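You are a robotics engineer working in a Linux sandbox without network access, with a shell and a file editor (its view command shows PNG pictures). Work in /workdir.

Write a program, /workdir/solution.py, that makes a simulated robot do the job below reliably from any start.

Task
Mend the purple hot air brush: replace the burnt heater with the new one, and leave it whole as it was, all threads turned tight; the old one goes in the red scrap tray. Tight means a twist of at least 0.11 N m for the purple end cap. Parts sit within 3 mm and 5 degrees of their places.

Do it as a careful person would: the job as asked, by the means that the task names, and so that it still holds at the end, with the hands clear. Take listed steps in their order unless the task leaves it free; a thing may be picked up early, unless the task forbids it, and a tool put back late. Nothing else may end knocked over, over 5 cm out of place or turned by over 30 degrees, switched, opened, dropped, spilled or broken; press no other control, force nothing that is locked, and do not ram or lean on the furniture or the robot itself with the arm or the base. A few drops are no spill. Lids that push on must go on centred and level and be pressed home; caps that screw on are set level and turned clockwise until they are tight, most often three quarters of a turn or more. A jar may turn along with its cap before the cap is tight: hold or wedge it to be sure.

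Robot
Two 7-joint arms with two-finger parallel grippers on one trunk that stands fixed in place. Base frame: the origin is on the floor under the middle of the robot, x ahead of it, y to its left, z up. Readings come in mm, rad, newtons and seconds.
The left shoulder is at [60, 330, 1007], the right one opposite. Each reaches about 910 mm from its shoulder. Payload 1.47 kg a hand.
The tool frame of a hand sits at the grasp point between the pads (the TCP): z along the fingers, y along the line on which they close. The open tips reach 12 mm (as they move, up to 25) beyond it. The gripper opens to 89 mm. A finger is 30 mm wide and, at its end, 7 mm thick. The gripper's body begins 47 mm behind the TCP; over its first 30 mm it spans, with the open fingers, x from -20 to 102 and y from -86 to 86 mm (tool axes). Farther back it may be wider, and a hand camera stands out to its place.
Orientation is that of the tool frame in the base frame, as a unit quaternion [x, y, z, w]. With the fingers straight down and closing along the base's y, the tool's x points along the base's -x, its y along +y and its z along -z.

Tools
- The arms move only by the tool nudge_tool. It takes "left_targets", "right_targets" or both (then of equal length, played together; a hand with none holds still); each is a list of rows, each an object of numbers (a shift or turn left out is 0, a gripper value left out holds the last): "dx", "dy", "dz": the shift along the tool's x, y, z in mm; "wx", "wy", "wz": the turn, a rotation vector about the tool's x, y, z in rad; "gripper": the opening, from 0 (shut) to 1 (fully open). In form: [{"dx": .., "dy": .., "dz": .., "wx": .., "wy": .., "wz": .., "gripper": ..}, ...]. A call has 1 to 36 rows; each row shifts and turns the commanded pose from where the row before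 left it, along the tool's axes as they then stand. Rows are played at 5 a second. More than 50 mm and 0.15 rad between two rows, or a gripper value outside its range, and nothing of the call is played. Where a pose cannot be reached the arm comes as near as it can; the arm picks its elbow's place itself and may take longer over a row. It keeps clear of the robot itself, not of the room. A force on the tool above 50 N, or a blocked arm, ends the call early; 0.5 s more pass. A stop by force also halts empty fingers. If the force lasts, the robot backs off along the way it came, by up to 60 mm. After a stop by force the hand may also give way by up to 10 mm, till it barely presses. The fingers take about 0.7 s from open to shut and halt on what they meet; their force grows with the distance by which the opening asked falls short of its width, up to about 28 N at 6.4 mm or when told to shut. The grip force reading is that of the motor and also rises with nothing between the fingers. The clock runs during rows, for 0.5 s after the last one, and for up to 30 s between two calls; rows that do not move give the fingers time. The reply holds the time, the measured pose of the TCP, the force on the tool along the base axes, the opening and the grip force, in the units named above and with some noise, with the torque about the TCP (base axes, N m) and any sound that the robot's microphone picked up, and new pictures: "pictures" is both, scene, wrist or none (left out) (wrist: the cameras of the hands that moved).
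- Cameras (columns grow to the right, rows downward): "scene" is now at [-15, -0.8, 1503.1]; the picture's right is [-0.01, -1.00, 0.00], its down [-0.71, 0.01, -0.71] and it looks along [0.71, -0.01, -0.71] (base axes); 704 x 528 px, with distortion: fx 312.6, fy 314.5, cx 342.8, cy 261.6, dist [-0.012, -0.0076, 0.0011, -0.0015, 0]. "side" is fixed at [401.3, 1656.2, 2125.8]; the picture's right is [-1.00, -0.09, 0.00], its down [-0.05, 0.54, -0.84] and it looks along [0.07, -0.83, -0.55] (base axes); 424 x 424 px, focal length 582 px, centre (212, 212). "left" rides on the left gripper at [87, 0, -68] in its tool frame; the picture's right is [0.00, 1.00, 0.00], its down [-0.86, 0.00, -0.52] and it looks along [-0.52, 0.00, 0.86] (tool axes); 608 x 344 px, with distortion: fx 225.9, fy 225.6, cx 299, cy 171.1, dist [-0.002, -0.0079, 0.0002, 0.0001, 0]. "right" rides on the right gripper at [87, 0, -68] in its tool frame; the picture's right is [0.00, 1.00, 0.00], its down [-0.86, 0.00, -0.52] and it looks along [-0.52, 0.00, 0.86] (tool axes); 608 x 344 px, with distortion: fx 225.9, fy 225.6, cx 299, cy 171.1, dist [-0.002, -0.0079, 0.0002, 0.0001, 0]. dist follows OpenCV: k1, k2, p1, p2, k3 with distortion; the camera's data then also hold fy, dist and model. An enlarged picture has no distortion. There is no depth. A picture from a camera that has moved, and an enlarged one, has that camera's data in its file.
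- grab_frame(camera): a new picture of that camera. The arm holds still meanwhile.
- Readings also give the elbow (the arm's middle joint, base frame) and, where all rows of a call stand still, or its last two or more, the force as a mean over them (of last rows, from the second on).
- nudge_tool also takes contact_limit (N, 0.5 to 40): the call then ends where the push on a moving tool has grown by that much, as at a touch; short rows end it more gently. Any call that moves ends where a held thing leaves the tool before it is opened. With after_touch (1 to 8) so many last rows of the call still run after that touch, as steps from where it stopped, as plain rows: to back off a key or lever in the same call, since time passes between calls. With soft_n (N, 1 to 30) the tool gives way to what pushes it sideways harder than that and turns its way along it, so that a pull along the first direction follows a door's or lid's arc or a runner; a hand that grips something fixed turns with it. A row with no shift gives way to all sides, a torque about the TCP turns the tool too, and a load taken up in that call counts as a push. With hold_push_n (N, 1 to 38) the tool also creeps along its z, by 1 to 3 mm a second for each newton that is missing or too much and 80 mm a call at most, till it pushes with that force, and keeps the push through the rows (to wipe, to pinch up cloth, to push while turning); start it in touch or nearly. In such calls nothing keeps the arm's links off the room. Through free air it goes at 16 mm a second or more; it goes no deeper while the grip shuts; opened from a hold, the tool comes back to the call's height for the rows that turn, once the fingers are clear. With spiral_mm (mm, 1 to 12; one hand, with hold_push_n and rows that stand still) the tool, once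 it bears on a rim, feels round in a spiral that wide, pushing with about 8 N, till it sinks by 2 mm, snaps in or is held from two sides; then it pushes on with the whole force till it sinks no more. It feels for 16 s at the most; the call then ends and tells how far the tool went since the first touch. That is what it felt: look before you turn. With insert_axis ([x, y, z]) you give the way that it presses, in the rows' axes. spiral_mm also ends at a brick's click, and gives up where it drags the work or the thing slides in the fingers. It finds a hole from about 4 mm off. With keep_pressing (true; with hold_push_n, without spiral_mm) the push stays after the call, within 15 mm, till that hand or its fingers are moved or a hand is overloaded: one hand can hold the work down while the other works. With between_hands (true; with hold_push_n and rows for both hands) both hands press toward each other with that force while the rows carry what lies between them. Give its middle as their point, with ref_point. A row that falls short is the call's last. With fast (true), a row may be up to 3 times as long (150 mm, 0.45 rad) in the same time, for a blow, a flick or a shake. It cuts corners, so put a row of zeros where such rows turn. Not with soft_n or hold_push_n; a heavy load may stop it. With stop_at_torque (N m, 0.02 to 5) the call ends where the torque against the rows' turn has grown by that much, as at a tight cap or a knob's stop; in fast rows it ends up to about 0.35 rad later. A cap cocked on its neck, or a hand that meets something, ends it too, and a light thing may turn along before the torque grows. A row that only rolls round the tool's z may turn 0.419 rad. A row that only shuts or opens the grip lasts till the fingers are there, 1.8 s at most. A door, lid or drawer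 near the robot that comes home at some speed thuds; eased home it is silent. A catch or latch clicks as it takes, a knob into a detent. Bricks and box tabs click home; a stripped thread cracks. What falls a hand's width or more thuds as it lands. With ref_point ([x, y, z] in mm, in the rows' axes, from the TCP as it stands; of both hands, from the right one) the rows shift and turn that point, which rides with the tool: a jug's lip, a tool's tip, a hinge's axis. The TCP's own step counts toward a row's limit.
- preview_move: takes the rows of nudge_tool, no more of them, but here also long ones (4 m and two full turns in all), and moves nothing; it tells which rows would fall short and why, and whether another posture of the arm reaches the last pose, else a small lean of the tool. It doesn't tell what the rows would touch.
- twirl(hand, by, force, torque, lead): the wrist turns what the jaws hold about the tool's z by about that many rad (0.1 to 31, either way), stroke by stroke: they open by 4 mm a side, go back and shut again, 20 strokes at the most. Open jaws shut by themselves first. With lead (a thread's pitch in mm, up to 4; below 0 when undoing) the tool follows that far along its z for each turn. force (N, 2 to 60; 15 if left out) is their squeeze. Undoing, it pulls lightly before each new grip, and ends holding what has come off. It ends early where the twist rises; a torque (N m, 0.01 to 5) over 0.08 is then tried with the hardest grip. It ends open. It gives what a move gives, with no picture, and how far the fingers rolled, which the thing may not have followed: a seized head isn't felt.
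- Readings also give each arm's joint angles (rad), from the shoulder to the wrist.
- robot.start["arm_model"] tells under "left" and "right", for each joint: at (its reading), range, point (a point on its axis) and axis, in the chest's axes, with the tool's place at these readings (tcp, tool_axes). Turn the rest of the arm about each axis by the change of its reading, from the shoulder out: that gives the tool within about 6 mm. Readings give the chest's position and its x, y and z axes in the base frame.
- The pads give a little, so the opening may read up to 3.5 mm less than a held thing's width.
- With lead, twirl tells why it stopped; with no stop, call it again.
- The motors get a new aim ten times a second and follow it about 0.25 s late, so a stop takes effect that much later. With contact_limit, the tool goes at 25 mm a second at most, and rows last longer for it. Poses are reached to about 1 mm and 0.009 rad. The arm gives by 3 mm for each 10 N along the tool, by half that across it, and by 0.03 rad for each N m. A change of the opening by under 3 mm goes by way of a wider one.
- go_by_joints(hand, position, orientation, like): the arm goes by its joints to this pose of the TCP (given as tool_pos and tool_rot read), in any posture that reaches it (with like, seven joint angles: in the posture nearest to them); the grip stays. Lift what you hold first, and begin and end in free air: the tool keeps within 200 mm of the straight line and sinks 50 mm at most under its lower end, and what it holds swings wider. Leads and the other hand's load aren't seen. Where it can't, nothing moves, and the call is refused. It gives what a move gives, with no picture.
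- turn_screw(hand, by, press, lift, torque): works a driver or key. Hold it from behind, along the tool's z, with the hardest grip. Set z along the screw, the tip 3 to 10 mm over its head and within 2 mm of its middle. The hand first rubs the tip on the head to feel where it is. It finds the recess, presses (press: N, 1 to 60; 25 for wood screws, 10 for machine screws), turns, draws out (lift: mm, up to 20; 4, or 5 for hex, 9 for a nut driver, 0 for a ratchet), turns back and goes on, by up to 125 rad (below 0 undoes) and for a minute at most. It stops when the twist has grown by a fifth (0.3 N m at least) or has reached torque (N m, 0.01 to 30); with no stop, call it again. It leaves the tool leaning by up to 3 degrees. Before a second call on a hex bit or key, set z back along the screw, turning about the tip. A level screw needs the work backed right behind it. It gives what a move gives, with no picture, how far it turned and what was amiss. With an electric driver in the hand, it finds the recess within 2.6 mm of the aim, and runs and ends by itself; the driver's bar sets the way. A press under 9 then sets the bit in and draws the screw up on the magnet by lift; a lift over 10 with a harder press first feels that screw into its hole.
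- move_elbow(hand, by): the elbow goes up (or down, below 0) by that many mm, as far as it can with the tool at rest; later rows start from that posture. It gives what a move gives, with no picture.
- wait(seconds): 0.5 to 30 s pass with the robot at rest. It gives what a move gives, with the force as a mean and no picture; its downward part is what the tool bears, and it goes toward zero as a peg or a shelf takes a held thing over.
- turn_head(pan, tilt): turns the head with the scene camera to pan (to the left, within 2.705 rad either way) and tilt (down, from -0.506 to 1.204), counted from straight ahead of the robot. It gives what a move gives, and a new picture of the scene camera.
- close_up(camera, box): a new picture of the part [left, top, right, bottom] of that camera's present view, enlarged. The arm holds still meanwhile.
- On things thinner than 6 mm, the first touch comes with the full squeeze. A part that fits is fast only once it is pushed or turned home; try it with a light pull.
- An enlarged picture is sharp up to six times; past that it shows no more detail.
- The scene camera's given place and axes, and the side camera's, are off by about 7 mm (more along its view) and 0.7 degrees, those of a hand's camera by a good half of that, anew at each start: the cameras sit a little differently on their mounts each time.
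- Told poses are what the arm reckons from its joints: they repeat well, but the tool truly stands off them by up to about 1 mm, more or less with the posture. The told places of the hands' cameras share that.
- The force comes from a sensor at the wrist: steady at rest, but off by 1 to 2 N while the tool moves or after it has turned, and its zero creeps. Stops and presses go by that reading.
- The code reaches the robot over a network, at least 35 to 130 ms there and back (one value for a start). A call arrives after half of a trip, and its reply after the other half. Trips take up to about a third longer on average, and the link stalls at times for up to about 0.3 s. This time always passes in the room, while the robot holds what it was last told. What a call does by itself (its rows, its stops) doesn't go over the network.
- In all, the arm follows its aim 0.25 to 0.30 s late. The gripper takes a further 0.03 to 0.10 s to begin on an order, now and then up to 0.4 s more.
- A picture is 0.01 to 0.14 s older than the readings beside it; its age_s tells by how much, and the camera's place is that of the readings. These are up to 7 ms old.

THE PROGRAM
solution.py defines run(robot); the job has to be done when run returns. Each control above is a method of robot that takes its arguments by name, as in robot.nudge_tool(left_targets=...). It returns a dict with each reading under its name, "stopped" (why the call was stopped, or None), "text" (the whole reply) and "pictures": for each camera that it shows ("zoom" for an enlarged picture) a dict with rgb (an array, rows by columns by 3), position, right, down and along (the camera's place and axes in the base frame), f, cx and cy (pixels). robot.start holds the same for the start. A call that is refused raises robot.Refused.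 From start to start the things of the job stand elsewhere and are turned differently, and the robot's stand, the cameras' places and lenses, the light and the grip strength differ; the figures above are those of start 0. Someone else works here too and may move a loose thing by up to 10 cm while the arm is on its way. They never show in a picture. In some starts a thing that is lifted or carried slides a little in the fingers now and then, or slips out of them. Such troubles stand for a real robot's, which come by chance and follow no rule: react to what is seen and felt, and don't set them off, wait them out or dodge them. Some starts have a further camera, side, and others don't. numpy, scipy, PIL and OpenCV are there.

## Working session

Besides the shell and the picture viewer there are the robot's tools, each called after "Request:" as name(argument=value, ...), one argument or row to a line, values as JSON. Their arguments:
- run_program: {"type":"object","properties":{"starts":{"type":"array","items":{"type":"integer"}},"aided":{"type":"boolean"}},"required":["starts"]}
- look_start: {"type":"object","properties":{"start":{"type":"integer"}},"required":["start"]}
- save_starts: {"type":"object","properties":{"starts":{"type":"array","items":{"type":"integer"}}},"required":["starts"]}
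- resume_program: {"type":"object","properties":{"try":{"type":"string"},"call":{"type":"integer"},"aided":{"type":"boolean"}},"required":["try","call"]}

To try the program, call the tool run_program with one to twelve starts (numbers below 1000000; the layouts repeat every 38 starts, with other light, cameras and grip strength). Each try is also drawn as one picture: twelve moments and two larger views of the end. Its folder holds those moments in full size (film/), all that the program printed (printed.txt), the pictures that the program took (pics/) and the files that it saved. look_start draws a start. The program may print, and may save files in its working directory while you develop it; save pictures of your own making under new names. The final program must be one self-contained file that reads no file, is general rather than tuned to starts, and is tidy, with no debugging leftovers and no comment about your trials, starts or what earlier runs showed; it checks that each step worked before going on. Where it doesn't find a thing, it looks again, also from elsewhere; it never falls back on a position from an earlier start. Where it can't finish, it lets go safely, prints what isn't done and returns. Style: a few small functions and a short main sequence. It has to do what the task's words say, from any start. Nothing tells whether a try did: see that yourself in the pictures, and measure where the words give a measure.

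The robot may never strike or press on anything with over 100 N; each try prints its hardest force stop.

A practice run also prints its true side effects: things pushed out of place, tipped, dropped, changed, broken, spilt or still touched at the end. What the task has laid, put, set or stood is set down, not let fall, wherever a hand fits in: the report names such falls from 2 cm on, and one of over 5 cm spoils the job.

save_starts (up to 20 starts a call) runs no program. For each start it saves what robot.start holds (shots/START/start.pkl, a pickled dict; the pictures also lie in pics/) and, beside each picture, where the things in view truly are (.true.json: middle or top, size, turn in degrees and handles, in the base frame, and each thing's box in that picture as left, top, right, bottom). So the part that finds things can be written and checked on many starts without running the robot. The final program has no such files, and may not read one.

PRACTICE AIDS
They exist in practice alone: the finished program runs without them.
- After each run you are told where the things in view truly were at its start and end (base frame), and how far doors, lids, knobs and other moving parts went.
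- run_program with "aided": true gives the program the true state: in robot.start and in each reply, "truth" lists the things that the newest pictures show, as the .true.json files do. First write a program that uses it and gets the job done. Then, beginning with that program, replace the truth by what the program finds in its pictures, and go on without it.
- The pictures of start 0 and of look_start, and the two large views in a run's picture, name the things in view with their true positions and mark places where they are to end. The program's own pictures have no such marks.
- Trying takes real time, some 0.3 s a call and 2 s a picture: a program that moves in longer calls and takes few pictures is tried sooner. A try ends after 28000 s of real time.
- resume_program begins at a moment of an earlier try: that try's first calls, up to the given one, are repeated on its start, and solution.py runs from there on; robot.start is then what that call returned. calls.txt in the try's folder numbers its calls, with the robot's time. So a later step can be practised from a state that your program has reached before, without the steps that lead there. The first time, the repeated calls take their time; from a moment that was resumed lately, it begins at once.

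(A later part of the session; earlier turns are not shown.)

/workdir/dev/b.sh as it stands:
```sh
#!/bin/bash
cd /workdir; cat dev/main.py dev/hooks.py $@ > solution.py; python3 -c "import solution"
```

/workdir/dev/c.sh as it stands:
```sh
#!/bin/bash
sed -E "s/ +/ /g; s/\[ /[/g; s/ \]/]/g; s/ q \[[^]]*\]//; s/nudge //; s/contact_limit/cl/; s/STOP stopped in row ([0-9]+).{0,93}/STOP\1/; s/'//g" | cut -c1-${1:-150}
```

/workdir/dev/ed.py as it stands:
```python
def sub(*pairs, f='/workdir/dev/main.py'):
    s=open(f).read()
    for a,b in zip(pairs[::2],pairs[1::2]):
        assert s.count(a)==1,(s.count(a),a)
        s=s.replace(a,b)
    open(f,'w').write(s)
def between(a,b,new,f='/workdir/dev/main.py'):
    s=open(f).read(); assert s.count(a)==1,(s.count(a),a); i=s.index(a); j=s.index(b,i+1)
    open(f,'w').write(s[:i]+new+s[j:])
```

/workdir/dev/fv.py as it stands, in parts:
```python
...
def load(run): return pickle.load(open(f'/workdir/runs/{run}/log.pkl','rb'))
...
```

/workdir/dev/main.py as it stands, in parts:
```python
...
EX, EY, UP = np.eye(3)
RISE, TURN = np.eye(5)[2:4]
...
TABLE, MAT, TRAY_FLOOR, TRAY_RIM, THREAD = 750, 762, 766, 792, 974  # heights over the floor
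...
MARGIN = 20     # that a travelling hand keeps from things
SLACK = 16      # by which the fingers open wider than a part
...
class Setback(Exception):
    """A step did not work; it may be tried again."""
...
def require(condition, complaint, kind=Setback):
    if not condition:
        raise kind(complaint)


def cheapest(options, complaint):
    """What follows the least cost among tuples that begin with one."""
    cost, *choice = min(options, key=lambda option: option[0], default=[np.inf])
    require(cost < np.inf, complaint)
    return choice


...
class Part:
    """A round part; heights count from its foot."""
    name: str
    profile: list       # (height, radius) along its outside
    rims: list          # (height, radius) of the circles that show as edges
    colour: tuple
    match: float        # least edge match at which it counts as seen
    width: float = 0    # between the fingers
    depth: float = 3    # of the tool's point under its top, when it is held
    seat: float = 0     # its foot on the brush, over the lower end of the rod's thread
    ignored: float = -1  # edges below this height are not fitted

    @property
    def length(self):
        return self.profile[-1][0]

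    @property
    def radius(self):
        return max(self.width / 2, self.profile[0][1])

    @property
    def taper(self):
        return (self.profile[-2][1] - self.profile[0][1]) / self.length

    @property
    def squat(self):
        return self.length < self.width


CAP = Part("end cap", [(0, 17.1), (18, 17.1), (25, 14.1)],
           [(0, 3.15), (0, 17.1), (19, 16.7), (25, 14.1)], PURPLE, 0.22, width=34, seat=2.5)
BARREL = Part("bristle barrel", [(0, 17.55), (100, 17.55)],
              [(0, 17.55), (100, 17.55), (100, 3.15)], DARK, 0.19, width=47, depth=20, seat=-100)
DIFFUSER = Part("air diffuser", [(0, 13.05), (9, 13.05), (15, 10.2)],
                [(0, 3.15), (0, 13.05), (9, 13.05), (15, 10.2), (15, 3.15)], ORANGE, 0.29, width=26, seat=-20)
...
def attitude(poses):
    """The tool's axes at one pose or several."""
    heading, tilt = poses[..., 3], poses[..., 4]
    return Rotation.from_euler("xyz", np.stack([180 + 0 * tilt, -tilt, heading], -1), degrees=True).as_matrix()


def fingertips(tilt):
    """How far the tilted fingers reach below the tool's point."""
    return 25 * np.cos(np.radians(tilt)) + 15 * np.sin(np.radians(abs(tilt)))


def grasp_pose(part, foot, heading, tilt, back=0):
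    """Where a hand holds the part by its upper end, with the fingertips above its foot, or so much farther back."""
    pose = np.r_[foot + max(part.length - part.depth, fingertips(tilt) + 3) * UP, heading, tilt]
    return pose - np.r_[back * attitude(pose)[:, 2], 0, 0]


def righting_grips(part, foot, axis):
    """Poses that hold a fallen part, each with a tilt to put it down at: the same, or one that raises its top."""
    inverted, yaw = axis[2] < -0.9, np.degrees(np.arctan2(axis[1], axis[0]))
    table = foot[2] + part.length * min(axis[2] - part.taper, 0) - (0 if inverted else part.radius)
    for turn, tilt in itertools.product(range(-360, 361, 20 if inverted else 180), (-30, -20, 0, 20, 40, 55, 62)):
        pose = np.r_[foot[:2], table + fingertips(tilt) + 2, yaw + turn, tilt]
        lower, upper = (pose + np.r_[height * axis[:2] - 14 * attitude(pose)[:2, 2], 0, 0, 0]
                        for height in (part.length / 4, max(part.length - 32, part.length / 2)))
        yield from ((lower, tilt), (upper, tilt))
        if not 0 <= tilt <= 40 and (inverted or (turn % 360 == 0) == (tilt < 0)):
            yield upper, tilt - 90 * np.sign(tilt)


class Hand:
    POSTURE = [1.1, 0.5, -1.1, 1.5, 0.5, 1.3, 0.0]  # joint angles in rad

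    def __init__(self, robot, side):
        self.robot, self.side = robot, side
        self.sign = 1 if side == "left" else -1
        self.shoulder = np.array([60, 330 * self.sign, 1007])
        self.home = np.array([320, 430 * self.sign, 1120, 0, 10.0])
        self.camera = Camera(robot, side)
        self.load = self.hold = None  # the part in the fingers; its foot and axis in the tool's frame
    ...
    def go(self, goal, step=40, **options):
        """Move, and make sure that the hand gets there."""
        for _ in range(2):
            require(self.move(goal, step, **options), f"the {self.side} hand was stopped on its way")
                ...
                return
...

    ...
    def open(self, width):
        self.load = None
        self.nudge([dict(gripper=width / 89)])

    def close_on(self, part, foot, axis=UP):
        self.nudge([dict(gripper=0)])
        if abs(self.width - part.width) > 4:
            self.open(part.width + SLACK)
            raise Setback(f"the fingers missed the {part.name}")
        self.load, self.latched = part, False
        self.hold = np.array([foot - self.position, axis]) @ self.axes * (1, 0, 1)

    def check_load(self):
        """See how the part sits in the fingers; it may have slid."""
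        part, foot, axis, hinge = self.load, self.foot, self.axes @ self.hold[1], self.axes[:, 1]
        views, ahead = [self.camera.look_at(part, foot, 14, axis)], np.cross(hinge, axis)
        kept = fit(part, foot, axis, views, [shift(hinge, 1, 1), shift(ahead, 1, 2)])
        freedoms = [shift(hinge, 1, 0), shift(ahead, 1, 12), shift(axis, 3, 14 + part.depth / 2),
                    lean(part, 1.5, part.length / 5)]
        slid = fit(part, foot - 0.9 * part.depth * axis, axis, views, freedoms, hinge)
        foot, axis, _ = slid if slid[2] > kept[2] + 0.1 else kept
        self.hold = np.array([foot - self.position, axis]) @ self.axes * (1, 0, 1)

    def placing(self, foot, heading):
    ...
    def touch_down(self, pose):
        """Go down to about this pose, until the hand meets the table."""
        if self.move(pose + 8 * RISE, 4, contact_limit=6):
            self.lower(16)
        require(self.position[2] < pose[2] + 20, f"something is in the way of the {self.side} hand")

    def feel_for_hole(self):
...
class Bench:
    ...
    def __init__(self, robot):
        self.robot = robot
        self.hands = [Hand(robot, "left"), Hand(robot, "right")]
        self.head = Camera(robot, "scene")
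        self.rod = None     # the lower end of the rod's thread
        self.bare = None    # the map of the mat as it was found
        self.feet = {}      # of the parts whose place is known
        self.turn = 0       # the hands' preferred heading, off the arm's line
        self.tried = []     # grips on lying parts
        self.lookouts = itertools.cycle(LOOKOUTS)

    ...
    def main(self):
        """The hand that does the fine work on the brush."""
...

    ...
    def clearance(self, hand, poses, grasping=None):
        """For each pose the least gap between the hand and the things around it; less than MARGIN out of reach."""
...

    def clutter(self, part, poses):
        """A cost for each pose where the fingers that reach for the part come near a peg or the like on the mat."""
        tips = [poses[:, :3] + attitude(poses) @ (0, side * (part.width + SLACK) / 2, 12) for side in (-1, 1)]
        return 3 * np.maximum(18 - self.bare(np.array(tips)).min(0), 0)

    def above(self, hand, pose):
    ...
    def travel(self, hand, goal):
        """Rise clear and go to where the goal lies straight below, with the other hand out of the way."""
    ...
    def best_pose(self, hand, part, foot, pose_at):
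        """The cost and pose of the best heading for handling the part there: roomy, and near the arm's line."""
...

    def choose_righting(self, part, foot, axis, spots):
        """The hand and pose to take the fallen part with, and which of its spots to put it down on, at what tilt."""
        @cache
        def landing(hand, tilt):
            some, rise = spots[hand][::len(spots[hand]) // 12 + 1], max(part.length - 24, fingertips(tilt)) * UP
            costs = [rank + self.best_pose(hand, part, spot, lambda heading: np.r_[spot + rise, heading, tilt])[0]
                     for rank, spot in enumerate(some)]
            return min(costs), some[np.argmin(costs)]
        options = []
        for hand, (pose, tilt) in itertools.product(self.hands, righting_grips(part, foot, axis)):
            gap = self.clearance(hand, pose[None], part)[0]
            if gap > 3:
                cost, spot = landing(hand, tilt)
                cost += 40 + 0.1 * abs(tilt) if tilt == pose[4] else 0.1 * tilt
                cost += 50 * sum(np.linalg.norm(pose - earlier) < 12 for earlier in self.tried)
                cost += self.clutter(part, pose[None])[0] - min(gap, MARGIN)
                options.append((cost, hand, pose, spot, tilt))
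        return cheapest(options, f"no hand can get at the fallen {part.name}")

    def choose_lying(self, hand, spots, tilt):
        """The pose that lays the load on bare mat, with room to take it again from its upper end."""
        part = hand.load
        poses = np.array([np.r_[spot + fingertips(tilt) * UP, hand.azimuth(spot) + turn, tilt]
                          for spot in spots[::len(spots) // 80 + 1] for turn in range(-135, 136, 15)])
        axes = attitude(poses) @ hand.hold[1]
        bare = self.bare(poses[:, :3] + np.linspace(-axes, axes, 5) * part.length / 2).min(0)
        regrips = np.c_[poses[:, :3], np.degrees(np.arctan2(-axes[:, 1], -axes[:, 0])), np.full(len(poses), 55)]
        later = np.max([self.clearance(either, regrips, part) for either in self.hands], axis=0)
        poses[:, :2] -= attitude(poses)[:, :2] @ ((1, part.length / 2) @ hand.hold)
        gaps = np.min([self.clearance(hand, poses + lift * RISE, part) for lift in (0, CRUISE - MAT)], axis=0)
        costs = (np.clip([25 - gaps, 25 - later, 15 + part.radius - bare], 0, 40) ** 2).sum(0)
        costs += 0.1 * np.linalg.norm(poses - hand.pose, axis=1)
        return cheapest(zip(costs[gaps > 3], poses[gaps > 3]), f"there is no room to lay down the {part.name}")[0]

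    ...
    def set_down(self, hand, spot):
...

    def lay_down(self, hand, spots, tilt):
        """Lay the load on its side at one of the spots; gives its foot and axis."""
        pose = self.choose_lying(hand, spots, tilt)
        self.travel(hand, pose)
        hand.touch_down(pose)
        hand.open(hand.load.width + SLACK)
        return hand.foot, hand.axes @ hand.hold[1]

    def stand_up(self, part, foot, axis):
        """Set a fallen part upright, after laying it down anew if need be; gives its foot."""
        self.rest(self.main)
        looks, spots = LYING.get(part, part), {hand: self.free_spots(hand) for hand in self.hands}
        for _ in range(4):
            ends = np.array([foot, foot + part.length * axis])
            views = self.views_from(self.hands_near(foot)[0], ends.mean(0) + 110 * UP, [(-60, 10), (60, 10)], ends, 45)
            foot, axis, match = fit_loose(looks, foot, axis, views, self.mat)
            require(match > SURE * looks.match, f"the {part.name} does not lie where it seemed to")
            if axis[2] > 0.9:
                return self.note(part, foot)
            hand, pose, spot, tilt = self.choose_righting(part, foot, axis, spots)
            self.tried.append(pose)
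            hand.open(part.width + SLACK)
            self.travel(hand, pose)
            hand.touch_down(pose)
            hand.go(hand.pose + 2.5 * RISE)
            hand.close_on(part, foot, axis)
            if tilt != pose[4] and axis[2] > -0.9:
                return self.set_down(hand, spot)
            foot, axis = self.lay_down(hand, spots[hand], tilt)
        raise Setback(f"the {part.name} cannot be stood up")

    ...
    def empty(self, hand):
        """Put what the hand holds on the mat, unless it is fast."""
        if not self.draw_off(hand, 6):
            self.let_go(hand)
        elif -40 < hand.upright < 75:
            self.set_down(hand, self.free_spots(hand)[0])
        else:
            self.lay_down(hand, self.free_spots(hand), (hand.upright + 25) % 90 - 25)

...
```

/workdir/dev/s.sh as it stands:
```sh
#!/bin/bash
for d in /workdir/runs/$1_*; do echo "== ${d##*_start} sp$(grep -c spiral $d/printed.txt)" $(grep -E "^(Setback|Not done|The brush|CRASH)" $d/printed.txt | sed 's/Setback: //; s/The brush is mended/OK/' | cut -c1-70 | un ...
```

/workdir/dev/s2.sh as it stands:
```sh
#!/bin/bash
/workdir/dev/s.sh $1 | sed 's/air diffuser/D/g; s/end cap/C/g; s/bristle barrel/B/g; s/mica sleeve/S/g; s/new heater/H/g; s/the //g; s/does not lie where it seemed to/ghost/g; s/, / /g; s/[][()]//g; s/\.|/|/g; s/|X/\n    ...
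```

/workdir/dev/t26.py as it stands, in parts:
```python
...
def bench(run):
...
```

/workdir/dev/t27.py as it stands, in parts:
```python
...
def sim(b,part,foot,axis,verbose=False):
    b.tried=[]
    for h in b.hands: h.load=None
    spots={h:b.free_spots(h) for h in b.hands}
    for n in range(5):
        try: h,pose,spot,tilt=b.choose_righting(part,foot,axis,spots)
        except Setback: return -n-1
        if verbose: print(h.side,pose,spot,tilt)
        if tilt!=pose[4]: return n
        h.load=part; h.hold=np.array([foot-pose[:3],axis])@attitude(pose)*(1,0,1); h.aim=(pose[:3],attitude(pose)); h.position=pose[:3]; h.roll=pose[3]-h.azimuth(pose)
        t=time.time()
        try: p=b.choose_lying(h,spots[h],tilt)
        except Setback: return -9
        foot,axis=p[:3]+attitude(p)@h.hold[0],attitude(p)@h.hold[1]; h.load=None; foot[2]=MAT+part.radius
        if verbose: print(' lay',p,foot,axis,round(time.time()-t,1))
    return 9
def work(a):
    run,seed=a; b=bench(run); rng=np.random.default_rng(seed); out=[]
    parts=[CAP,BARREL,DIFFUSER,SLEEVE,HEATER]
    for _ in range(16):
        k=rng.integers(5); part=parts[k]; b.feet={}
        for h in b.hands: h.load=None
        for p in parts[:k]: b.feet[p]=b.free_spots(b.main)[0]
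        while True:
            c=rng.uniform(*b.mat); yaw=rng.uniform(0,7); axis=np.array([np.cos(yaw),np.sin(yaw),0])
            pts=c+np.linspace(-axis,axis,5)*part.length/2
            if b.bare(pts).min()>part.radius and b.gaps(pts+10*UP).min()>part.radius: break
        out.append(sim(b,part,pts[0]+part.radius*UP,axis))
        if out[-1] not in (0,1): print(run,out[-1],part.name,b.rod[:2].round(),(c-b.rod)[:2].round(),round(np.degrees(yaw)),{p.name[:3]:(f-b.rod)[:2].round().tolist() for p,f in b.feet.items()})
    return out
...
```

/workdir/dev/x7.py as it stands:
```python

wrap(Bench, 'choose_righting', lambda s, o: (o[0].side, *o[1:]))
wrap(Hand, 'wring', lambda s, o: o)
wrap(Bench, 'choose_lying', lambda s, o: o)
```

View /workdir/dev/m.png

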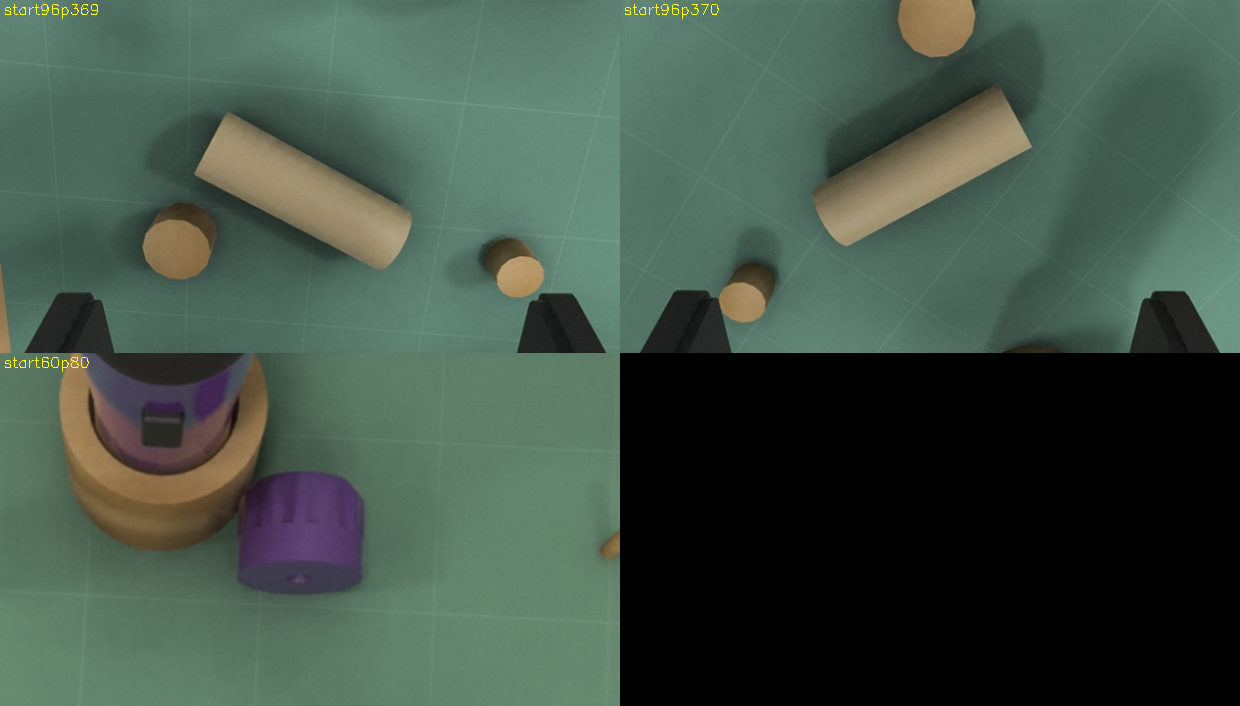

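```bash
cd /workdir/dev; grep -A8 choose_righting ../runs/035_start428/printed.txt | ./c.sh 150 | head -30; cp main.py main_v10.py; cat > /tmp/e.py <<'E'
import sys; sys.path.insert(0,'/workdir/dev')
from ed import *
sub('''    ignored: float = -1  # edges below this height are not fitted
''','''    bristles: float = 0  # how far they stand out
    ignored: float = -1  # edges below this height are not fitted
''',
"return max(self.width / 2, self.profile[0][1])","return self.profile[0][1] + self.bristles",
"width=47, depth=20, seat=-100)","width=47, depth=20, seat=-100, bristles=6)",
"gripper=width / 89","gripper=min(width / 89, 1)",
'''        self.load, self.latched = part, False
        self.hold = np.array([foot - self.position, axis]) @ self.axes * (1, 0, 1)
''','''        self.load, self.latched = part, False
        self.note_hold(foot, axis)

    def note_hold(self, foot, axis):
        self.hold = np.array([foot - self.position, axis]) @ self.axes
        self.hold[:, 1] = round(self.hold[1, 1]) * np.array([-self.load.length / 2, 1])  # the fingers centre the load
''',
'''        foot, axis, _ = slid if slid[2] > kept[2] + 0.1 else kept
        self.hold = np.array([foot - self.position, axis]) @ self.axes * (1, 0, 1)
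''','''        foot, axis, _ = slid if slid[2] > kept[2] + 0.1 else kept
        self.note_hold(foot, axis)
''',
'''        """Go down to about this pose, until the hand meets the table."""''',
'''        """Go down to about this pose, until the hand meets something; gives how far above the pose that is."""''',
'''        require(self.position[2] < pose[2] + 20, f"something is in the way of the {self.side} hand")
''','''        return self.position[2] - pose[2]
''',
'''        hand.touch_down(pose)
        hand.open(hand.load.width + SLACK)
''','''        require(hand.touch_down(pose) < 20, f"something is in the way of the {hand.load.name}")
        hand.open(hand.load.width + SLACK)
''',
"self.tried = []     # grips on lying parts","self.tried = []     # where fingertips have reached for fallen parts",
'''        tips = [poses[:, :3] + attitude(poses) @ (0, side * (part.width + SLACK) / 2, 12) for side in (-1, 1)]
        return 3 * np.maximum(18 - self.bare(np.array(tips)).min(0), 0)
''','''        return 3 * np.maximum(18 - self.bare(pads(part, poses)).min(0), 0)
''',
"elif -40 < hand.upright < 75:","elif -40 < hand.upright < 75 and not hand.hold[1, 1]:",
'''def grasp_pose(''','''def pads(part, poses):
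    """Where the two open fingers are that reach for the part."""
    return np.array([poses[..., :3] + attitude(poses) @ (0, side * (part.width + SLACK) / 2, 12) for side in (-1, 1)])


def grasp_pose(''')
between('def righting_grips(','class Hand:','''def righting_grips(part, foot, axis):
    """Ways to take a fallen part: the part as it is held, the pose, and the tilt to put it down at.

    That tilt is the pose's own, or one that raises the part's top by a quarter turn.
    """
    inverted, yaw = axis[2] < -0.9, np.degrees(np.arctan2(axis[1], axis[0]))
    table = foot[2] + part.length * min(axis[2] - part.taper, 0) - (0 if inverted else part.radius)
    along, aside = np.r_[axis[:2], 0, 0, 0], np.r_[-axis[1], axis[0], 0, 0, 0]
    for turn, tilt in itertools.product(range(-360, 361, 20 if inverted else 90), (-30, -20, 0, 20, 40, 55, 62)):
        pose = np.r_[foot[:2], table + fingertips(tilt) + 2, yaw + turn, tilt]
        pose[:2] -= 14 * attitude(pose)[:2, 2]
        if inverted or turn % 180 == 0:
            upper = pose + max(part.length - 32, part.length / 2) * along
            yield from ((part, pose + part.length / 4 * along, tilt), (part, upper, tilt))
            if not 0 <= tilt <= 40 and (inverted or (turn % 360 == 0) == (tilt < 0)):
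                yield part, upper, tilt - 90 * np.sign(tilt)
        elif part.length < 80:  # by its two ends
            for offset in (-7, 7):
                yield replace(part, width=part.length), pose + part.length / 2 * along + offset * aside, tilt


''')
between('    def choose_righting(','    def choose_lying(','''    def choose_righting(self, part, foot, axis, spots):
        """A hand and a way for it to take the fallen part, and which of its spots to stand the part on."""
        @cache
        def landing(hand, tilt):
            some, rise = spots[hand][::len(spots[hand]) // 12 + 1], max(part.length - 24, fingertips(tilt)) * UP
            costs = [rank + self.best_pose(hand, part, spot, lambda heading: np.r_[spot + rise, heading, tilt])[0]
                     for rank, spot in enumerate(some)]
            return min(costs), some[np.argmin(costs)]
        options = []
        for hand, (held, pose, tilt) in itertools.product(self.hands, righting_grips(part, foot, axis)):
            gap = self.clearance(hand, pose[None], held)[0]
            if gap > 3:
                cost, spot = landing(hand, tilt)
                cost += 30 + 0.1 * abs(tilt) + 10 * (held is not part) if tilt == pose[4] else 0.1 * tilt
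                cost += 50 * sum(np.linalg.norm(pads(held, pose) - pad, axis=1).min() < 12 for pad in self.tried)
                cost += 1.5 * self.clutter(held, pose) - min(gap, MARGIN)
                options.append((cost, hand, held, pose, tilt, spot))
        return cheapest(options, f"no hand can get at the fallen {part.name}")

''')
between('            hand, pose, spot, tilt = self.choose_righting(','        raise Setback(f"the {part.name} cannot be stood up")','''            hand, held, pose, tilt, spot = self.choose_righting(part, foot, axis, spots)
            if self.pick_up(hand, held, foot, axis, pose):
                if tilt != pose[4] and axis[2] > -0.9:
                    return self.set_down(hand, spot)
                foot, axis = self.lay_down(hand, spots[hand], tilt)
''')
sub('''        for _ in range(4):
            ends''','''        for _ in range(6):
            ends''','''    def lay_down(self''','''    def pick_up(self, hand, part, foot, axis, pose):
        """Take hold of a fallen part; tells whether the fingers got down beside it."""
        self.tried.append(pads(part, pose)[0])
        hand.open(part.width + SLACK)
        self.travel(hand, pose)
        if hand.touch_down(pose) > 11:
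            return False
        hand.go(hand.pose + 2.5 * RISE)
        hand.close_on(part, foot, axis)
        return True

    def lay_down(self''')
sub("try: h,pose,spot,tilt=","try: h,held,pose,tilt,spot=","h.load=part; h.hold=np.array([foot-pose[:3],axis])@attitude(pose)*(1,0,1); h.aim=(pose[:3],attitude(pose)); h.position=pose[:3];","h.load=held; h.position,h.axes=h.aim=(pose[:3],attitude(pose)); h.note_hold(foot,axis);","if out[-1] not in (0,1)","if out[-1] not in (0,1,2)",f='/workdir/dev/t27.py')
E
python3 /tmp/e.py; time OMP_NUM_THREADS=1 python3 t27.py
```

```text
 r choose_righting (left, array([345.5, -8.5, 777.6, 0.5, 55.]), array([478.8, 318.8, 762.]), np.int64(-35))
 m[132.2] l n1 [319.6 430. 1120. -0.1 10.3] F [-0.1 0.2 0.1] Tz -0.01 w 34.8 
 m[138.0] r n12 [310.8 -196.9 1040.5 29. 10.2] F [-0.1 0. -0.1] Tz 0.0 w 80.1 
 m[140.9] r n7 [321.3 -429.6 1119.4 -0.1 10.] F [0.1 0.2 0.2] Tz 0.0 w 80.1 
 m[142.2] r go_by n0 [320.3 -429. 1120. -0.3 10.1] F [0.4 -0.2 0.1] Tz -0.01 w 80.1 
 m[143.8] r n1 {cl: 15} [319.4 -431. 1120.1 0.4 10.] F [-0.6 0.2 0.] Tz 0.0 w 80.1 
 m[147.0] l n13 [346.7 -7.2 889.5 0.7 55.] F [-0.1 -0.9 0.4] Tz 0.11 w 34.8 
 m[154.1] l n26 {cl: 6} [346.4 -8.6 785. 0.6 55.] F [0. -0.1 0.] Tz 0.01 w 34.8 
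 m[156.7] l n11 {cl: 3.5} [345.6 -8.3 772.8 0.5 55.] F [-0.3 0.1 0.1] Tz 0.02 w 34.8 STOP10 
right [ 588.27 -269.73  793.1    45.    -30.  ] [ 609.4 -233.7  762. ] -30
 lay [605.51  69.4  791.15 -51.08 -30.  ] [616.81  55.4  785.55] [-0.63  0.78 -0.  ] 0.2
left [566.89 117.23 790.63 -51.08  55.  ] [481.4 214.3 762. ] -35
=> 1
right [ 636.91 -227.01  792.57   85.38  -20.  ] [ 609.4 -233.7  762. ] -20
 lay [497.77 217.08 790.62 -54.71 -20.  ] [534.29 165.49 785.55] [-0.58  0.82 -0.  ] 0.2
left [488.38 230.35 790.63 -54.71  55.  ] [481.4 214.3 762. ] -35
=> 1
right [ 632.5  -225.44  792.57   70.11  -20.  ] [ 609.4 -233.7  762. ] -20
 lay [497.77 217.08 790.62 -54.71 -20.  ] [534.29 165.49 785.55] [-0.58  0.82 -0.  ] 0.2
left [488.38 230.35 790.63 -54.71  55.  ] [481.4 214.3 762. ] -35
=> 1
right [ 664.04 -157.85  788.95 -112.44    0.  ] [585.4 -97.7 762. ] 0
 lay [548.98 167.75 787.   104.23   0.  ] [565.69 101.83 785.55] [-0.25  0.97 -0.  ] 0.2
left [546.16 178.86 790.63 -75.77  55.  ] [481.4 214.3 762. ] -35
=> 1
036_start23 9 end cap [521. 139.] [-46. -75.] 390 {}
036_start460 -1 mica sleeve [620. 140.] [ 69. 219.] 101 {'end': [-42.0, 192.0], 'bri': [42.0, 164.0], 'air': [106.0, 228.0]}
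036_start460 -1 new heater [620. 140.] [ 59. 203.] 167 {'end': [-42.0, 192.0], 'bri': [42.0, 164.0], 'air': [106.0, 228.0], 'mic': [74.0, 92.0]}
036_start458 9 air diffuser [620.  89.] [ 56. 107.] 238 {'end': [-38.0, 228.0], 'bri': [34.0, 176.0]}
036_start458 -1 new heater [620.  89.] [ -8. 236.] 89 {'end': [-38.0, 228.0], 'bri': [34.0, 176.0], 'air': [106.0, 228.0], 'mic': [122.0, 76.0]}
036_start20 -1 air diffuser [519. -10.] [ 148. -252.] 300 {'end': [46.0, -148.0], 'bri': [90.0, -224.0]}
Counter({1: 99, 0: 80, 2: 7, -1: 4, 9: 2})
real	2m54.834s
user	5m6.141s
sys	0m4.026s
```

```bash
cd /workdir/dev; cat > t30.py <<'E'
from t27 import *
for run,part,c,yaw,feet in (('036_start23',CAP,(-46,-75),30,{}),('036_start458',DIFFUSER,(56,107),238,{CAP:(-38,228),BARREL:(34,176)})):
    b=bench(run); o=np.r_[b.rod[:2],MAT]; b.feet={p:o+np.r_[f,0] for p,f in feet.items()}
    axis=np.array([np.cos(np.radians(yaw)),np.sin(np.radians(yaw)),0]); t=time.time()
    print(sim(b,part,o+np.r_[c,part.radius]-axis*part.length/2,axis,True),time.time()-t)
E
python3 t30.py
```

```text
left [ 465.24   58.88  792.62 -150.    -20.  ] [470.8 331.4 762. ] -20
 lay [505.84 -92.44 790.62   0.82 -20.  ] [507.3  -92.42 779.1 ] [-1.   -0.01  0.  ] 0.2
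left [494.7  -85.6  789.    90.82   0.  ] [470.8 331.4 762. ] 0
 lay [494.7  -85.6  787.    90.82   0.  ] [507.3  -92.42 779.1 ] [-1.   -0.01  0.  ] 0.1
left [494.7  -85.6  789.    90.82   0.  ] [470.8 331.4 762. ] 0
 lay [494.7  -85.6  787.    90.82   0.  ] [507.3  -92.42 779.1 ] [-1.   -0.01  0.  ] 0.1
left [494.7  -85.6  789.    90.82   0.  ] [470.8 331.4 762. ] 0
 lay [494.7  -85.6  787.    90.82   0.  ] [507.3  -92.42 779.1 ] [-1.   -0.01  0.  ] 0.1
left [494.7  -85.6  789.    90.82   0.  ] [470.8 331.4 762. ] 0
 lay [494.7  -85.6  787.    90.82   0.  ] [507.3  -92.42 779.1 ] [-1.   -0.01  0.  ] 0.1
9 5.668081045150757
left [674.42 197.47 792.62 -32.   -20.  ] [578.3 185.3 762. ] -20
 lay [ 579.86  194.87  790.62 -134.78  -20.  ] [583.62 188.02 775.05] [-0.71  0.7   0.  ] 0.2
left [ 583.23  198.27  789.   -134.78    0.  ] [726.3 317.3 762. ] 0
 lay [ 583.23  198.27  787.   -134.78    0.  ] [583.62 188.02 775.05] [-0.71  0.7   0.  ] 0.2
left [ 583.23  198.27  789.   -134.78    0.  ] [726.3 317.3 762. ] 0
 lay [ 583.23  198.27  787.   -134.78    0.  ] [583.62 188.02 775.05] [-0.71  0.7   0.  ] 0.2
left [ 583.23  198.27  789.   -134.78    0.  ] [726.3 317.3 762. ] 0
 lay [ 583.23  198.27  787.   -134.78    0.  ] [583.62 188.02 775.05] [-0.71  0.7   0.  ] 0.2
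left [ 583.23  198.27  789.   -134.78    0.  ] [726.3 317.3 762. ] 0
 lay [ 583.23  198.27  787.   -134.78    0.  ] [583.62 188.02 775.05] [-0.71  0.7   0.  ] 0.2
9 4.670428991317749
```

```bash
cd /workdir/dev; cat > /tmp/e.py <<'E'
import sys; sys.path.insert(0,'/workdir/dev')
from ed import *
sub("15 + part.radius - bare","25 + part.radius - bare",
"cost += 30 + 0.1 * abs(tilt) + 10 * (held is not part) if tilt == pose[4] else 0.1 * tilt",
"cost += 0.1 * tilt if tilt != pose[4] else 0.1 * abs(tilt) + 10 * (4 + len(self.tried) + (held != part))")
sub("        if tilt!=pose[4]: return n\n","        if tilt!=pose[4]: return n\n        b.tried.append(pads(held,pose)[0])\n",f='/workdir/dev/t27.py')
E
python3 /tmp/e.py; cat >> t30.py <<'E'
import main
c=main.cheapest
def ch(o,m):
    o=list(o)
    for x in sorted(o,key=lambda x:x[0]):
        if len(x)==6 and x[4]!=x[3][4]: print('  ',round(x[0]),x[1].side,x[3:],b.clutter(x[2],x[3]))
    return c(o,m)
main.cheapest=ch
sim(b,part,o+np.r_[c0,part.radius]-axis*part.length/2,axis,True) if (c0:=(56,107)) else 0
E
python3 t30.py
```

```text
left [ 465.24   58.88  792.62 -150.    -20.  ] [470.8 331.4 762. ] -20
 lay [ 557.01  306.    790.62 -121.66  -20.  ] [556.24 304.76 779.1 ] [ 0.52  0.85 -0.  ] 0.1
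left [ 568.82  325.16  790.63 -121.66   55.  ] [470.8 331.4 762. ] -35
1 1.8832612037658691
left [674.42 197.47 792.62 -32.   -20.  ] [578.3 185.3 762. ] -20
 lay [ 575.68  -76.97  790.62 -128.47  -20.  ] [580.17 -83.37 775.05] [-0.78  0.62  0.  ] 0.2
right [564.62 -71.01 788.98 -38.47  62.  ] [574.3 -82.7 762. ] -28
1 1.7250113487243652
left [674.42 197.47 792.62 -32.   -20.  ] [578.3 185.3 762. ] -20
 lay [ 575.68  -76.97  790.62 -128.47  -20.  ] [580.17 -83.37 775.05] [-0.78  0.62  0.  ] 0.2
   -23 right (array([564.62, -71.01, 788.98, -38.47,  62.  ]), np.int64(-28), array([574.3, -82.7, 762. ])) 0.0
   -22 right (array([565.32, -71.57, 790.63, -38.47,  55.  ]), np.int64(-35), array([574.3, -82.7, 762. ])) 0.0
   -20 left (array([564.62, -71.01, 788.98, -38.47,  62.  ]), np.int64(-28), array([726.3, 317.3, 762. ])) 0.0
   -13 right (array([568.82, -74.34, 793.15, 141.53, -30.  ]), np.int64(60), array([574.3, -82.7, 762. ])) 0.0
   -13 right (array([570.55, -75.72, 792.62, 141.53, -20.  ]), np.int64(70), array([574.3, -82.7, 762. ])) 0.0
right [564.62 -71.01 788.98 -38.47  62.  ] [574.3 -82.7 762. ] -28
```

```bash
cd /workdir; sed -i 's/(o\[0\].side, \*o\[1:\])/(o[0].side, o[1].width, *o[2:])/' dev/x7.py dev/x8.py; echo "wrap(Hand, 'touch_down', lambda s, o: round(o, 1))" | tee -a dev/x7.py >> dev/x8.py; awk 'length>120' dev/main.py; dev/b.sh dev/x8.py
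```

```text
(no output)
```

Request:
run_program(
  starts=[58,96,59,60,63,64,494,504,505,506],
  aided=true,
)

```text
start 58: the program ran to its end; ended at 2265 s after 1124 calls; force stops 0; side effects: none; picture: runs/038_start58/film.png
truly, at the start (base frame, mm): bristle barrel middle [520.0, -10.0, 924.0], turned -90.0 degrees; new heater middle [457.0, -59.0, 800.0], turned 36.0 degrees; purple end cap middle [520.0, -10.0, 987.0], turned -90.0 degrees; scrap top [454.0, -220.0, 766.0], turned 20.0 degrees
truly, at the end (base frame, mm): mica sleeve middle [631.0, 64.0, 800.0], turned -52.0 degrees; air diffuser middle [770.0, 148.0, 763.0], turned 144.0 degrees; bristle barrel middle [568.0, -161.0, 812.0], turned 40.0 degrees; new heater middle [551.0, 168.0, 800.0], turned 126.0 degrees; purple end cap middle [479.0, 220.0, 774.0], turned 17.0 degrees; burnt heater middle [467.0, -224.0, 804.0], turned -84.0 degrees; scrap top [471.0, -225.0, 766.0], turned 30.0 degrees; red scrap tray middle [471.0, -225.0, 777.0], turned 30.0 degrees; wooden linen sorter middle [575.0, 485.0, 766.0], turned -90.0 degrees

start 96: the program ran to its end; ended at 1274 s after 654 calls; force stops 0; side effects: none; picture: runs/038_start96/film.png
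truly, at the start (base frame, mm): bristle barrel middle [520.0, -10.0, 924.0], turned -90.0 degrees; new heater middle [457.0, -59.0, 800.0], turned 36.0 degrees; purple end cap middle [520.0, -10.0, 987.0], turned -90.0 degrees; scrap top [454.0, -220.0, 766.0], turned 20.0 degrees
truly, at the end (base frame, mm): mica sleeve middle [645.0, 65.0, 800.0], turned -104.0 degrees; air diffuser middle [752.0, 111.0, 757.0], turned 152.0 degrees; bristle barrel middle [630.0, 214.0, 812.0], turned 174.0 degrees; new heater middle [479.0, 213.0, 800.0], turned -128.0 degrees; purple end cap middle [555.0, 165.0, 774.0], turned -81.0 degrees; burnt heater middle [454.0, -224.0, 804.0], turned -95.0 degrees; scrap top [453.0, -220.0, 766.0], turned 20.0 degrees; red scrap tray middle [453.0, -220.0, 777.0], turned 20.0 degrees; wooden linen sorter middle [575.0, 485.0, 766.0], turned -90.0 degrees

start 59: the program ran to its end; ended at 2358 s after 1123 calls; force stops 0; side effects: none; picture: runs/038_start59/film.png
truly, at the start (base frame, mm): bristle barrel middle [620.0, 140.0, 924.0], turned -90.0 degrees; new heater middle [533.0, 17.0, 800.0], turned 41.0 degrees; purple end cap middle [620.0, 140.0, 987.0], turned -90.0 degrees; scrap top [725.0, -80.0, 766.0], turned -90.0 degrees
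truly, at the end (base frame, mm): mica sleeve middle [674.0, 76.0, 800.0], turned -145.0 degrees; air diffuser middle [749.0, 329.0, 769.0], turned -96.0 degrees; bristle barrel middle [583.0, 224.0, 812.0], turned 11.0 degrees; new heater middle [715.0, 128.0, 773.0], turned 31.0 degrees; purple end cap middle [588.0, 329.0, 774.0], turned -63.0 degrees; burnt heater middle [734.0, -74.0, 804.0], turned 175.0 degrees; scrap top [725.0, -80.0, 766.0], turned -90.0 degrees

start 60: the program ran to its end; ended at 2807 s after 1234 calls; force stops 0; side effects: none; picture: runs/038_start60/film.png
truly, at the start (base frame, mm): bristle barrel middle [520.0, 190.0, 924.0], turned -90.0 degrees; new heater middle [594.0, 170.0, 800.0], turned 54.0 degrees; purple end cap middle [520.0, 190.0, 987.0], turned -90.0 degrees; scrap top [625.0, -30.0, 766.0], turned -90.0 degrees
truly, at the end (base frame, mm): mica sleeve middle [530.0, 416.0, 800.0], turned -138.0 degrees; air diffuser middle [572.0, 328.0, 769.0], turned 161.0 degrees; bristle barrel middle [635.0, 71.0, 787.0], turned -96.0 degrees; new heater middle [481.0, -35.0, 800.0], turned -104.0 degrees; purple end cap middle [475.0, 344.0, 774.0], turned -3.0 degrees; burnt heater middle [626.0, -22.0, 804.0], turned 154.0 degrees; scrap top [624.0, -23.0, 766.0], turned -96.0 degrees; purple brush handle middle [519.0, 190.0, 880.0], turned -90.0 degrees; brush leaflet middle [635.0, -343.0, 883.0], turned -94.0 degrees

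start 63: the program ran to its end; ended at 2925 s after 1468 calls; force stops 0; side effects: hb barrel on the floor; picture: runs/038_start63/film.png
truly, at the start (base frame, mm): bristle barrel middle [620.0, 90.0, 924.0], turned -90.0 degrees; new heater middle [701.0, 141.0, 800.0], turned 119.0 degrees; purple end cap middle [620.0, 90.0, 987.0], turned -90.0 degrees; scrap top [687.0, -16.0, 766.0], turned 92.0 degrees
truly, at the end (base frame, mm): mica sleeve middle [579.0, -132.0, 800.0], turned 145.0 degrees; air diffuser middle [707.0, 329.0, 769.0], turned -61.0 degrees; bristle barrel middle [738.0, 1002.0, 25.0], turned -93.0 degrees; new heater middle [660.0, 253.0, 800.0], turned -141.0 degrees; purple end cap middle [652.0, 113.0, 779.0], turned -55.0 degrees; burnt heater middle [689.0, -15.0, 804.0], turned -110.0 degrees; scrap top [687.0, -16.0, 766.0], turned 92.0 degrees; brush leaflet middle [668.0, -482.0, 883.0], turned -107.0 degrees

start 64: the program ran to its end; ended at 2179 s after 1176 calls; force stops 0; side effects: none; picture: runs/038_start64/film.png
truly, at the start (base frame, mm): bristle barrel middle [670.0, 140.0, 924.0], turned -90.0 degrees; new heater middle [635.0, 207.0, 800.0], turned 164.0 degrees; purple end cap middle [670.0, 140.0, 987.0], turned -90.0 degrees; scrap top [775.0, -80.0, 766.0], turned -90.0 degrees
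truly, at the end (base frame, mm): mica sleeve middle [747.0, 144.0, 775.0], turned -143.0 degrees; air diffuser middle [627.0, -88.0, 769.0], turned 0.0 degrees; bristle barrel middle [699.0, 366.0, 812.0], turned -132.0 degrees; new heater middle [719.0, 279.0, 800.0], turned -161.0 degrees; purple end cap middle [616.0, 336.0, 774.0], turned -91.0 degrees; burnt heater middle [772.0, -80.0, 804.0], turned -170.0 degrees; scrap top [775.0, -80.0, 766.0], turned -90.0 degrees

start 494: the program ran to its end; ended at 2347 s after 1233 calls; force stops 0; side effects: none; picture: runs/038_start494/film.png
truly, at the start (base frame, mm): bristle barrel middle [570.0, 90.0, 924.0], turned -90.0 degrees; new heater middle [644.0, 48.0, 800.0], turned 112.0 degrees; purple end cap middle [570.0, 90.0, 987.0], turned -90.0 degrees; scrap top [675.0, -130.0, 766.0], turned -90.0 degrees; purple brush handle middle [569.0, 90.0, 872.0], turned -90.0 degrees
truly, at the end (base frame, mm): mica sleeve middle [530.0, -141.0, 800.0], turned 160.0 degrees; air diffuser middle [581.0, 133.0, 769.0], turned -88.0 degrees; bristle barrel middle [613.0, 391.0, 786.0], turned -90.0 degrees; new heater middle [601.0, 266.0, 800.0], turned -153.0 degrees; purple end cap middle [525.0, 313.0, 774.0], turned 45.0 degrees; burnt heater middle [679.0, -137.0, 804.0], turned 170.0 degrees; scrap top [675.0, -130.0, 766.0], turned -90.0 degrees

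start 504: the program ran to its end; ended at 1314 s after 686 calls; force stops 0; side effects: none; picture: runs/038_start504/film.png
truly, at the start (base frame, mm): bristle barrel middle [520.0, 90.0, 924.0], turned -90.0 degrees; new heater middle [363.0, -8.0, 759.0], turned -73.0 degrees; purple end cap middle [520.0, 90.0, 987.0], turned -90.0 degrees; scrap top [625.0, -130.0, 766.0], turned -90.0 degrees; purple brush handle middle [519.0, 90.0, 872.0], turned -90.0 degrees
truly, at the end (base frame, mm): mica sleeve middle [466.0, -22.0, 800.0], turned -18.0 degrees; air diffuser middle [647.0, 61.0, 769.0], turned -66.0 degrees; bristle barrel middle [554.0, 262.0, 812.0], turned 93.0 degrees; new heater middle [477.0, -138.0, 800.0], turned 138.0 degrees; purple end cap middle [484.0, 317.0, 774.0], turned -36.0 degrees; burnt heater middle [627.0, -133.0, 804.0], turned 155.0 degrees; scrap top [625.0, -130.0, 766.0], turned -90.0 degrees; brush leaflet middle [618.0, -470.0, 883.0], turned -103.0 degrees

start 505: the program ran to its end; ended at 2316 s after 1336 calls; force stops 0; side effects: none; picture: runs/038_start505/film.png
truly, at the start (base frame, mm): bristle barrel middle [670.0, 190.0, 924.0], turned -90.0 degrees; new heater middle [667.0, 258.0, 800.0], turned -45.0 degrees; purple end cap middle [670.0, 190.0, 987.0], turned -90.0 degrees; scrap top [775.0, -30.0, 766.0], turned -90.0 degrees
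truly, at the end (base frame, mm): mica sleeve middle [773.0, 98.0, 775.0], turned -112.0 degrees; air diffuser middle [761.0, 398.0, 769.0], turned -130.0 degrees; bristle barrel middle [708.0, 76.0, 812.0], turned -88.0 degrees; new heater middle [667.0, 258.0, 800.0], turned -45.0 degrees; purple end cap middle [919.0, 371.0, 762.0], turned 1.0 degrees; burnt heater middle [770.0, -33.0, 804.0], turned -170.0 degrees; scrap top [775.0, -30.0, 766.0], turned -90.0 degrees

start 506: the program ran to its end; ended at 2276 s after 1163 calls; force stops 0; side effects: hb sleeve is still touched; picture: runs/038_start506/film.png
truly, at the start (base frame, mm): bristle barrel middle [620.0, 190.0, 924.0], turned -90.0 degrees; new heater middle [546.0, -1.0, 800.0], turned 136.0 degrees; purple end cap middle [620.0, 190.0, 987.0], turned -90.0 degrees; scrap top [665.0, 10.0, 766.0], turned -140.0 degrees
truly, at the end (base frame, mm): bristle barrel middle [725.0, 272.0, 786.0], turned 42.0 degrees; new heater middle [742.0, 380.0, 800.0], turned 44.0 degrees; purple end cap middle [584.0, 376.0, 774.0], turned 147.0 degrees; burnt heater middle [668.0, 10.0, 804.0], turned -89.0 degrees; scrap top [663.0, 9.0, 766.0], turned -140.0 degrees; purple brush handle middle [618.0, 190.0, 879.0], turned -90.0 degrees; brush repair board middle [669.0, 190.0, 777.0], turned -90.0 degrees; red scrap tray middle [663.0, 9.0, 777.0], turned -140.0 degrees; wooden linen sorter middle [675.0, 685.0, 766.0], turned -90.0 degrees
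```

```bash
cd /workdir; dev/s2.sh 038
```

```text
== 494 sp0 X S -13 94 775 90|-> -40 -231 800 0
   X B 42 311 783 90|10 fingers missed B|-> 44 301 786 90
   X H 21 -129 773 93|-> 31 176 800 0|D is not where it should be
   X D 11 43 769 180|10 no hand can get at fallen D|-> 11 43 769 180|
== 504 sp0 X D 127 -29 769 0|-> 127 -29 769 0
   X H 55 -93 773 93|-> -43 -228 800 0|there is no clear way for hand
   X S 64 -105 775 90|-> -54 -113 800 180
   X C 24 171 779 90|-> -36 227 774 0
   X B 118 47 787 90|-> 34 171 812 0|
== 505 sp0 D is not where it should be|9 no hand can get at D
   X B 40 -114 812 0|-> 40 -114 812 0
   X S 105 -86 774 90|10 no hand can get at fallen S|-> 105 -86 774 90
   X C 249 181 762 180|4 C ghost|no hand can get at fallen C|5 C ghost|-> 249 181 762 180|
== 506 sp0 C is not where it should be
   X C 71 -93 779 90|-> -35 188 774 0
   X B 54 33 787 90|3 no hand can get at fallen B|B ghost|6 no hand can get at fallen B|-> 58 33 787 90
   X D 9 90 769 180|fingers missed D|-> 47 228 769 0
   X H 109 11 773 93|-> 125 191 800 0
   X S 125 1 775 90|20 something is in way of S|-> None|
== 58 sp0 X C 77 164 779 90|-> -42 231 774 0
   X D 249 159 763 90|D is nowhere in sight|2 D ghost|2 D is nowhere in sight|fingers missed D|4 D is nowhere in sight|-> 250 158 763 90
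   X H -23 72 773 93|H slipped out of fingers|-> 30 179 800 0
   X B -40 -59 786 90|-> 47 -149 812 0|there is no clear way for hand
   X S 88 -92 775 90|-> 110 75 800 0|
== 59 sp0 X B 65 124 792 81|2 B slipped out of fingers|2 B cannot be stood up|-> -37 83 812 0
   X S 54 -65 800 0|-> 54 -65 800 0
   X H 95 -13 773 93|no hand can get at fallen H|-> 95 -13 773 93
   X C 18 182 779 90|-> -32 188 774 0
   X D 30 149 769 180|left hand fell short|-> 129 188 769 0|
== 60 sp0 there is no clear way for hand
   X H -26 99 773 93|-> -39 -224 800 0
   X C 7 -102 774 180|-> -45 155 774 0
   X B 111 -130 786 90|6 fingers missed B|B cannot be stood up|left hand fell short|2 B cannot be stood up|-> 115 -119 787 90
   X S 118 27 775 90|-> 10 227 800 180
   X D 95 170 769 180|-> 52 138 769 0|
== 63 sp0 there is no clear way for hand
   X S 84 75 775 90|-> -41 -221 800 0
   X B 118 912 25 90|3 B ghost|B is nowhere in sight|6 B ghost|-> 119 913 25 90
   X H 101 98 773 93|-> 41 164 800 0
   X C 32 23 779 90|no hand can get at fallen C|C ghost|2 no hand can get at fallen C|C ghost|2 no hand can get at fallen C|C ghost|2 no hand can get at fallen C|-> 32 23 779 90|
== 64 sp0 X C 15 -120 779 90|C slipped out of fingers|-> -53 194 774 0
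   X S 78 2 775 90|10 no hand can get at fallen S|-> 78 2 775 90
   X D -5 -136 775 90|-> -43 -230 769 0
   X H 106 167 773 93|-> 50 137 800 0
   X B 50 -92 787 90|-> 30 224 812 0|
== 96 sp0 X H 105 83 773 93|-> -42 225 800 0
   X C 55 119 774 180|-> 35 176 774 0|there is no clear way for hand
   X B 29 -133 786 90|B ghost|-> 110 225 812 0
   X D 232 122 757 0|-> 232 122 757 0|there is no clear way for hand
   X S 28 97 775 90|-> 125 75 800 180|
```

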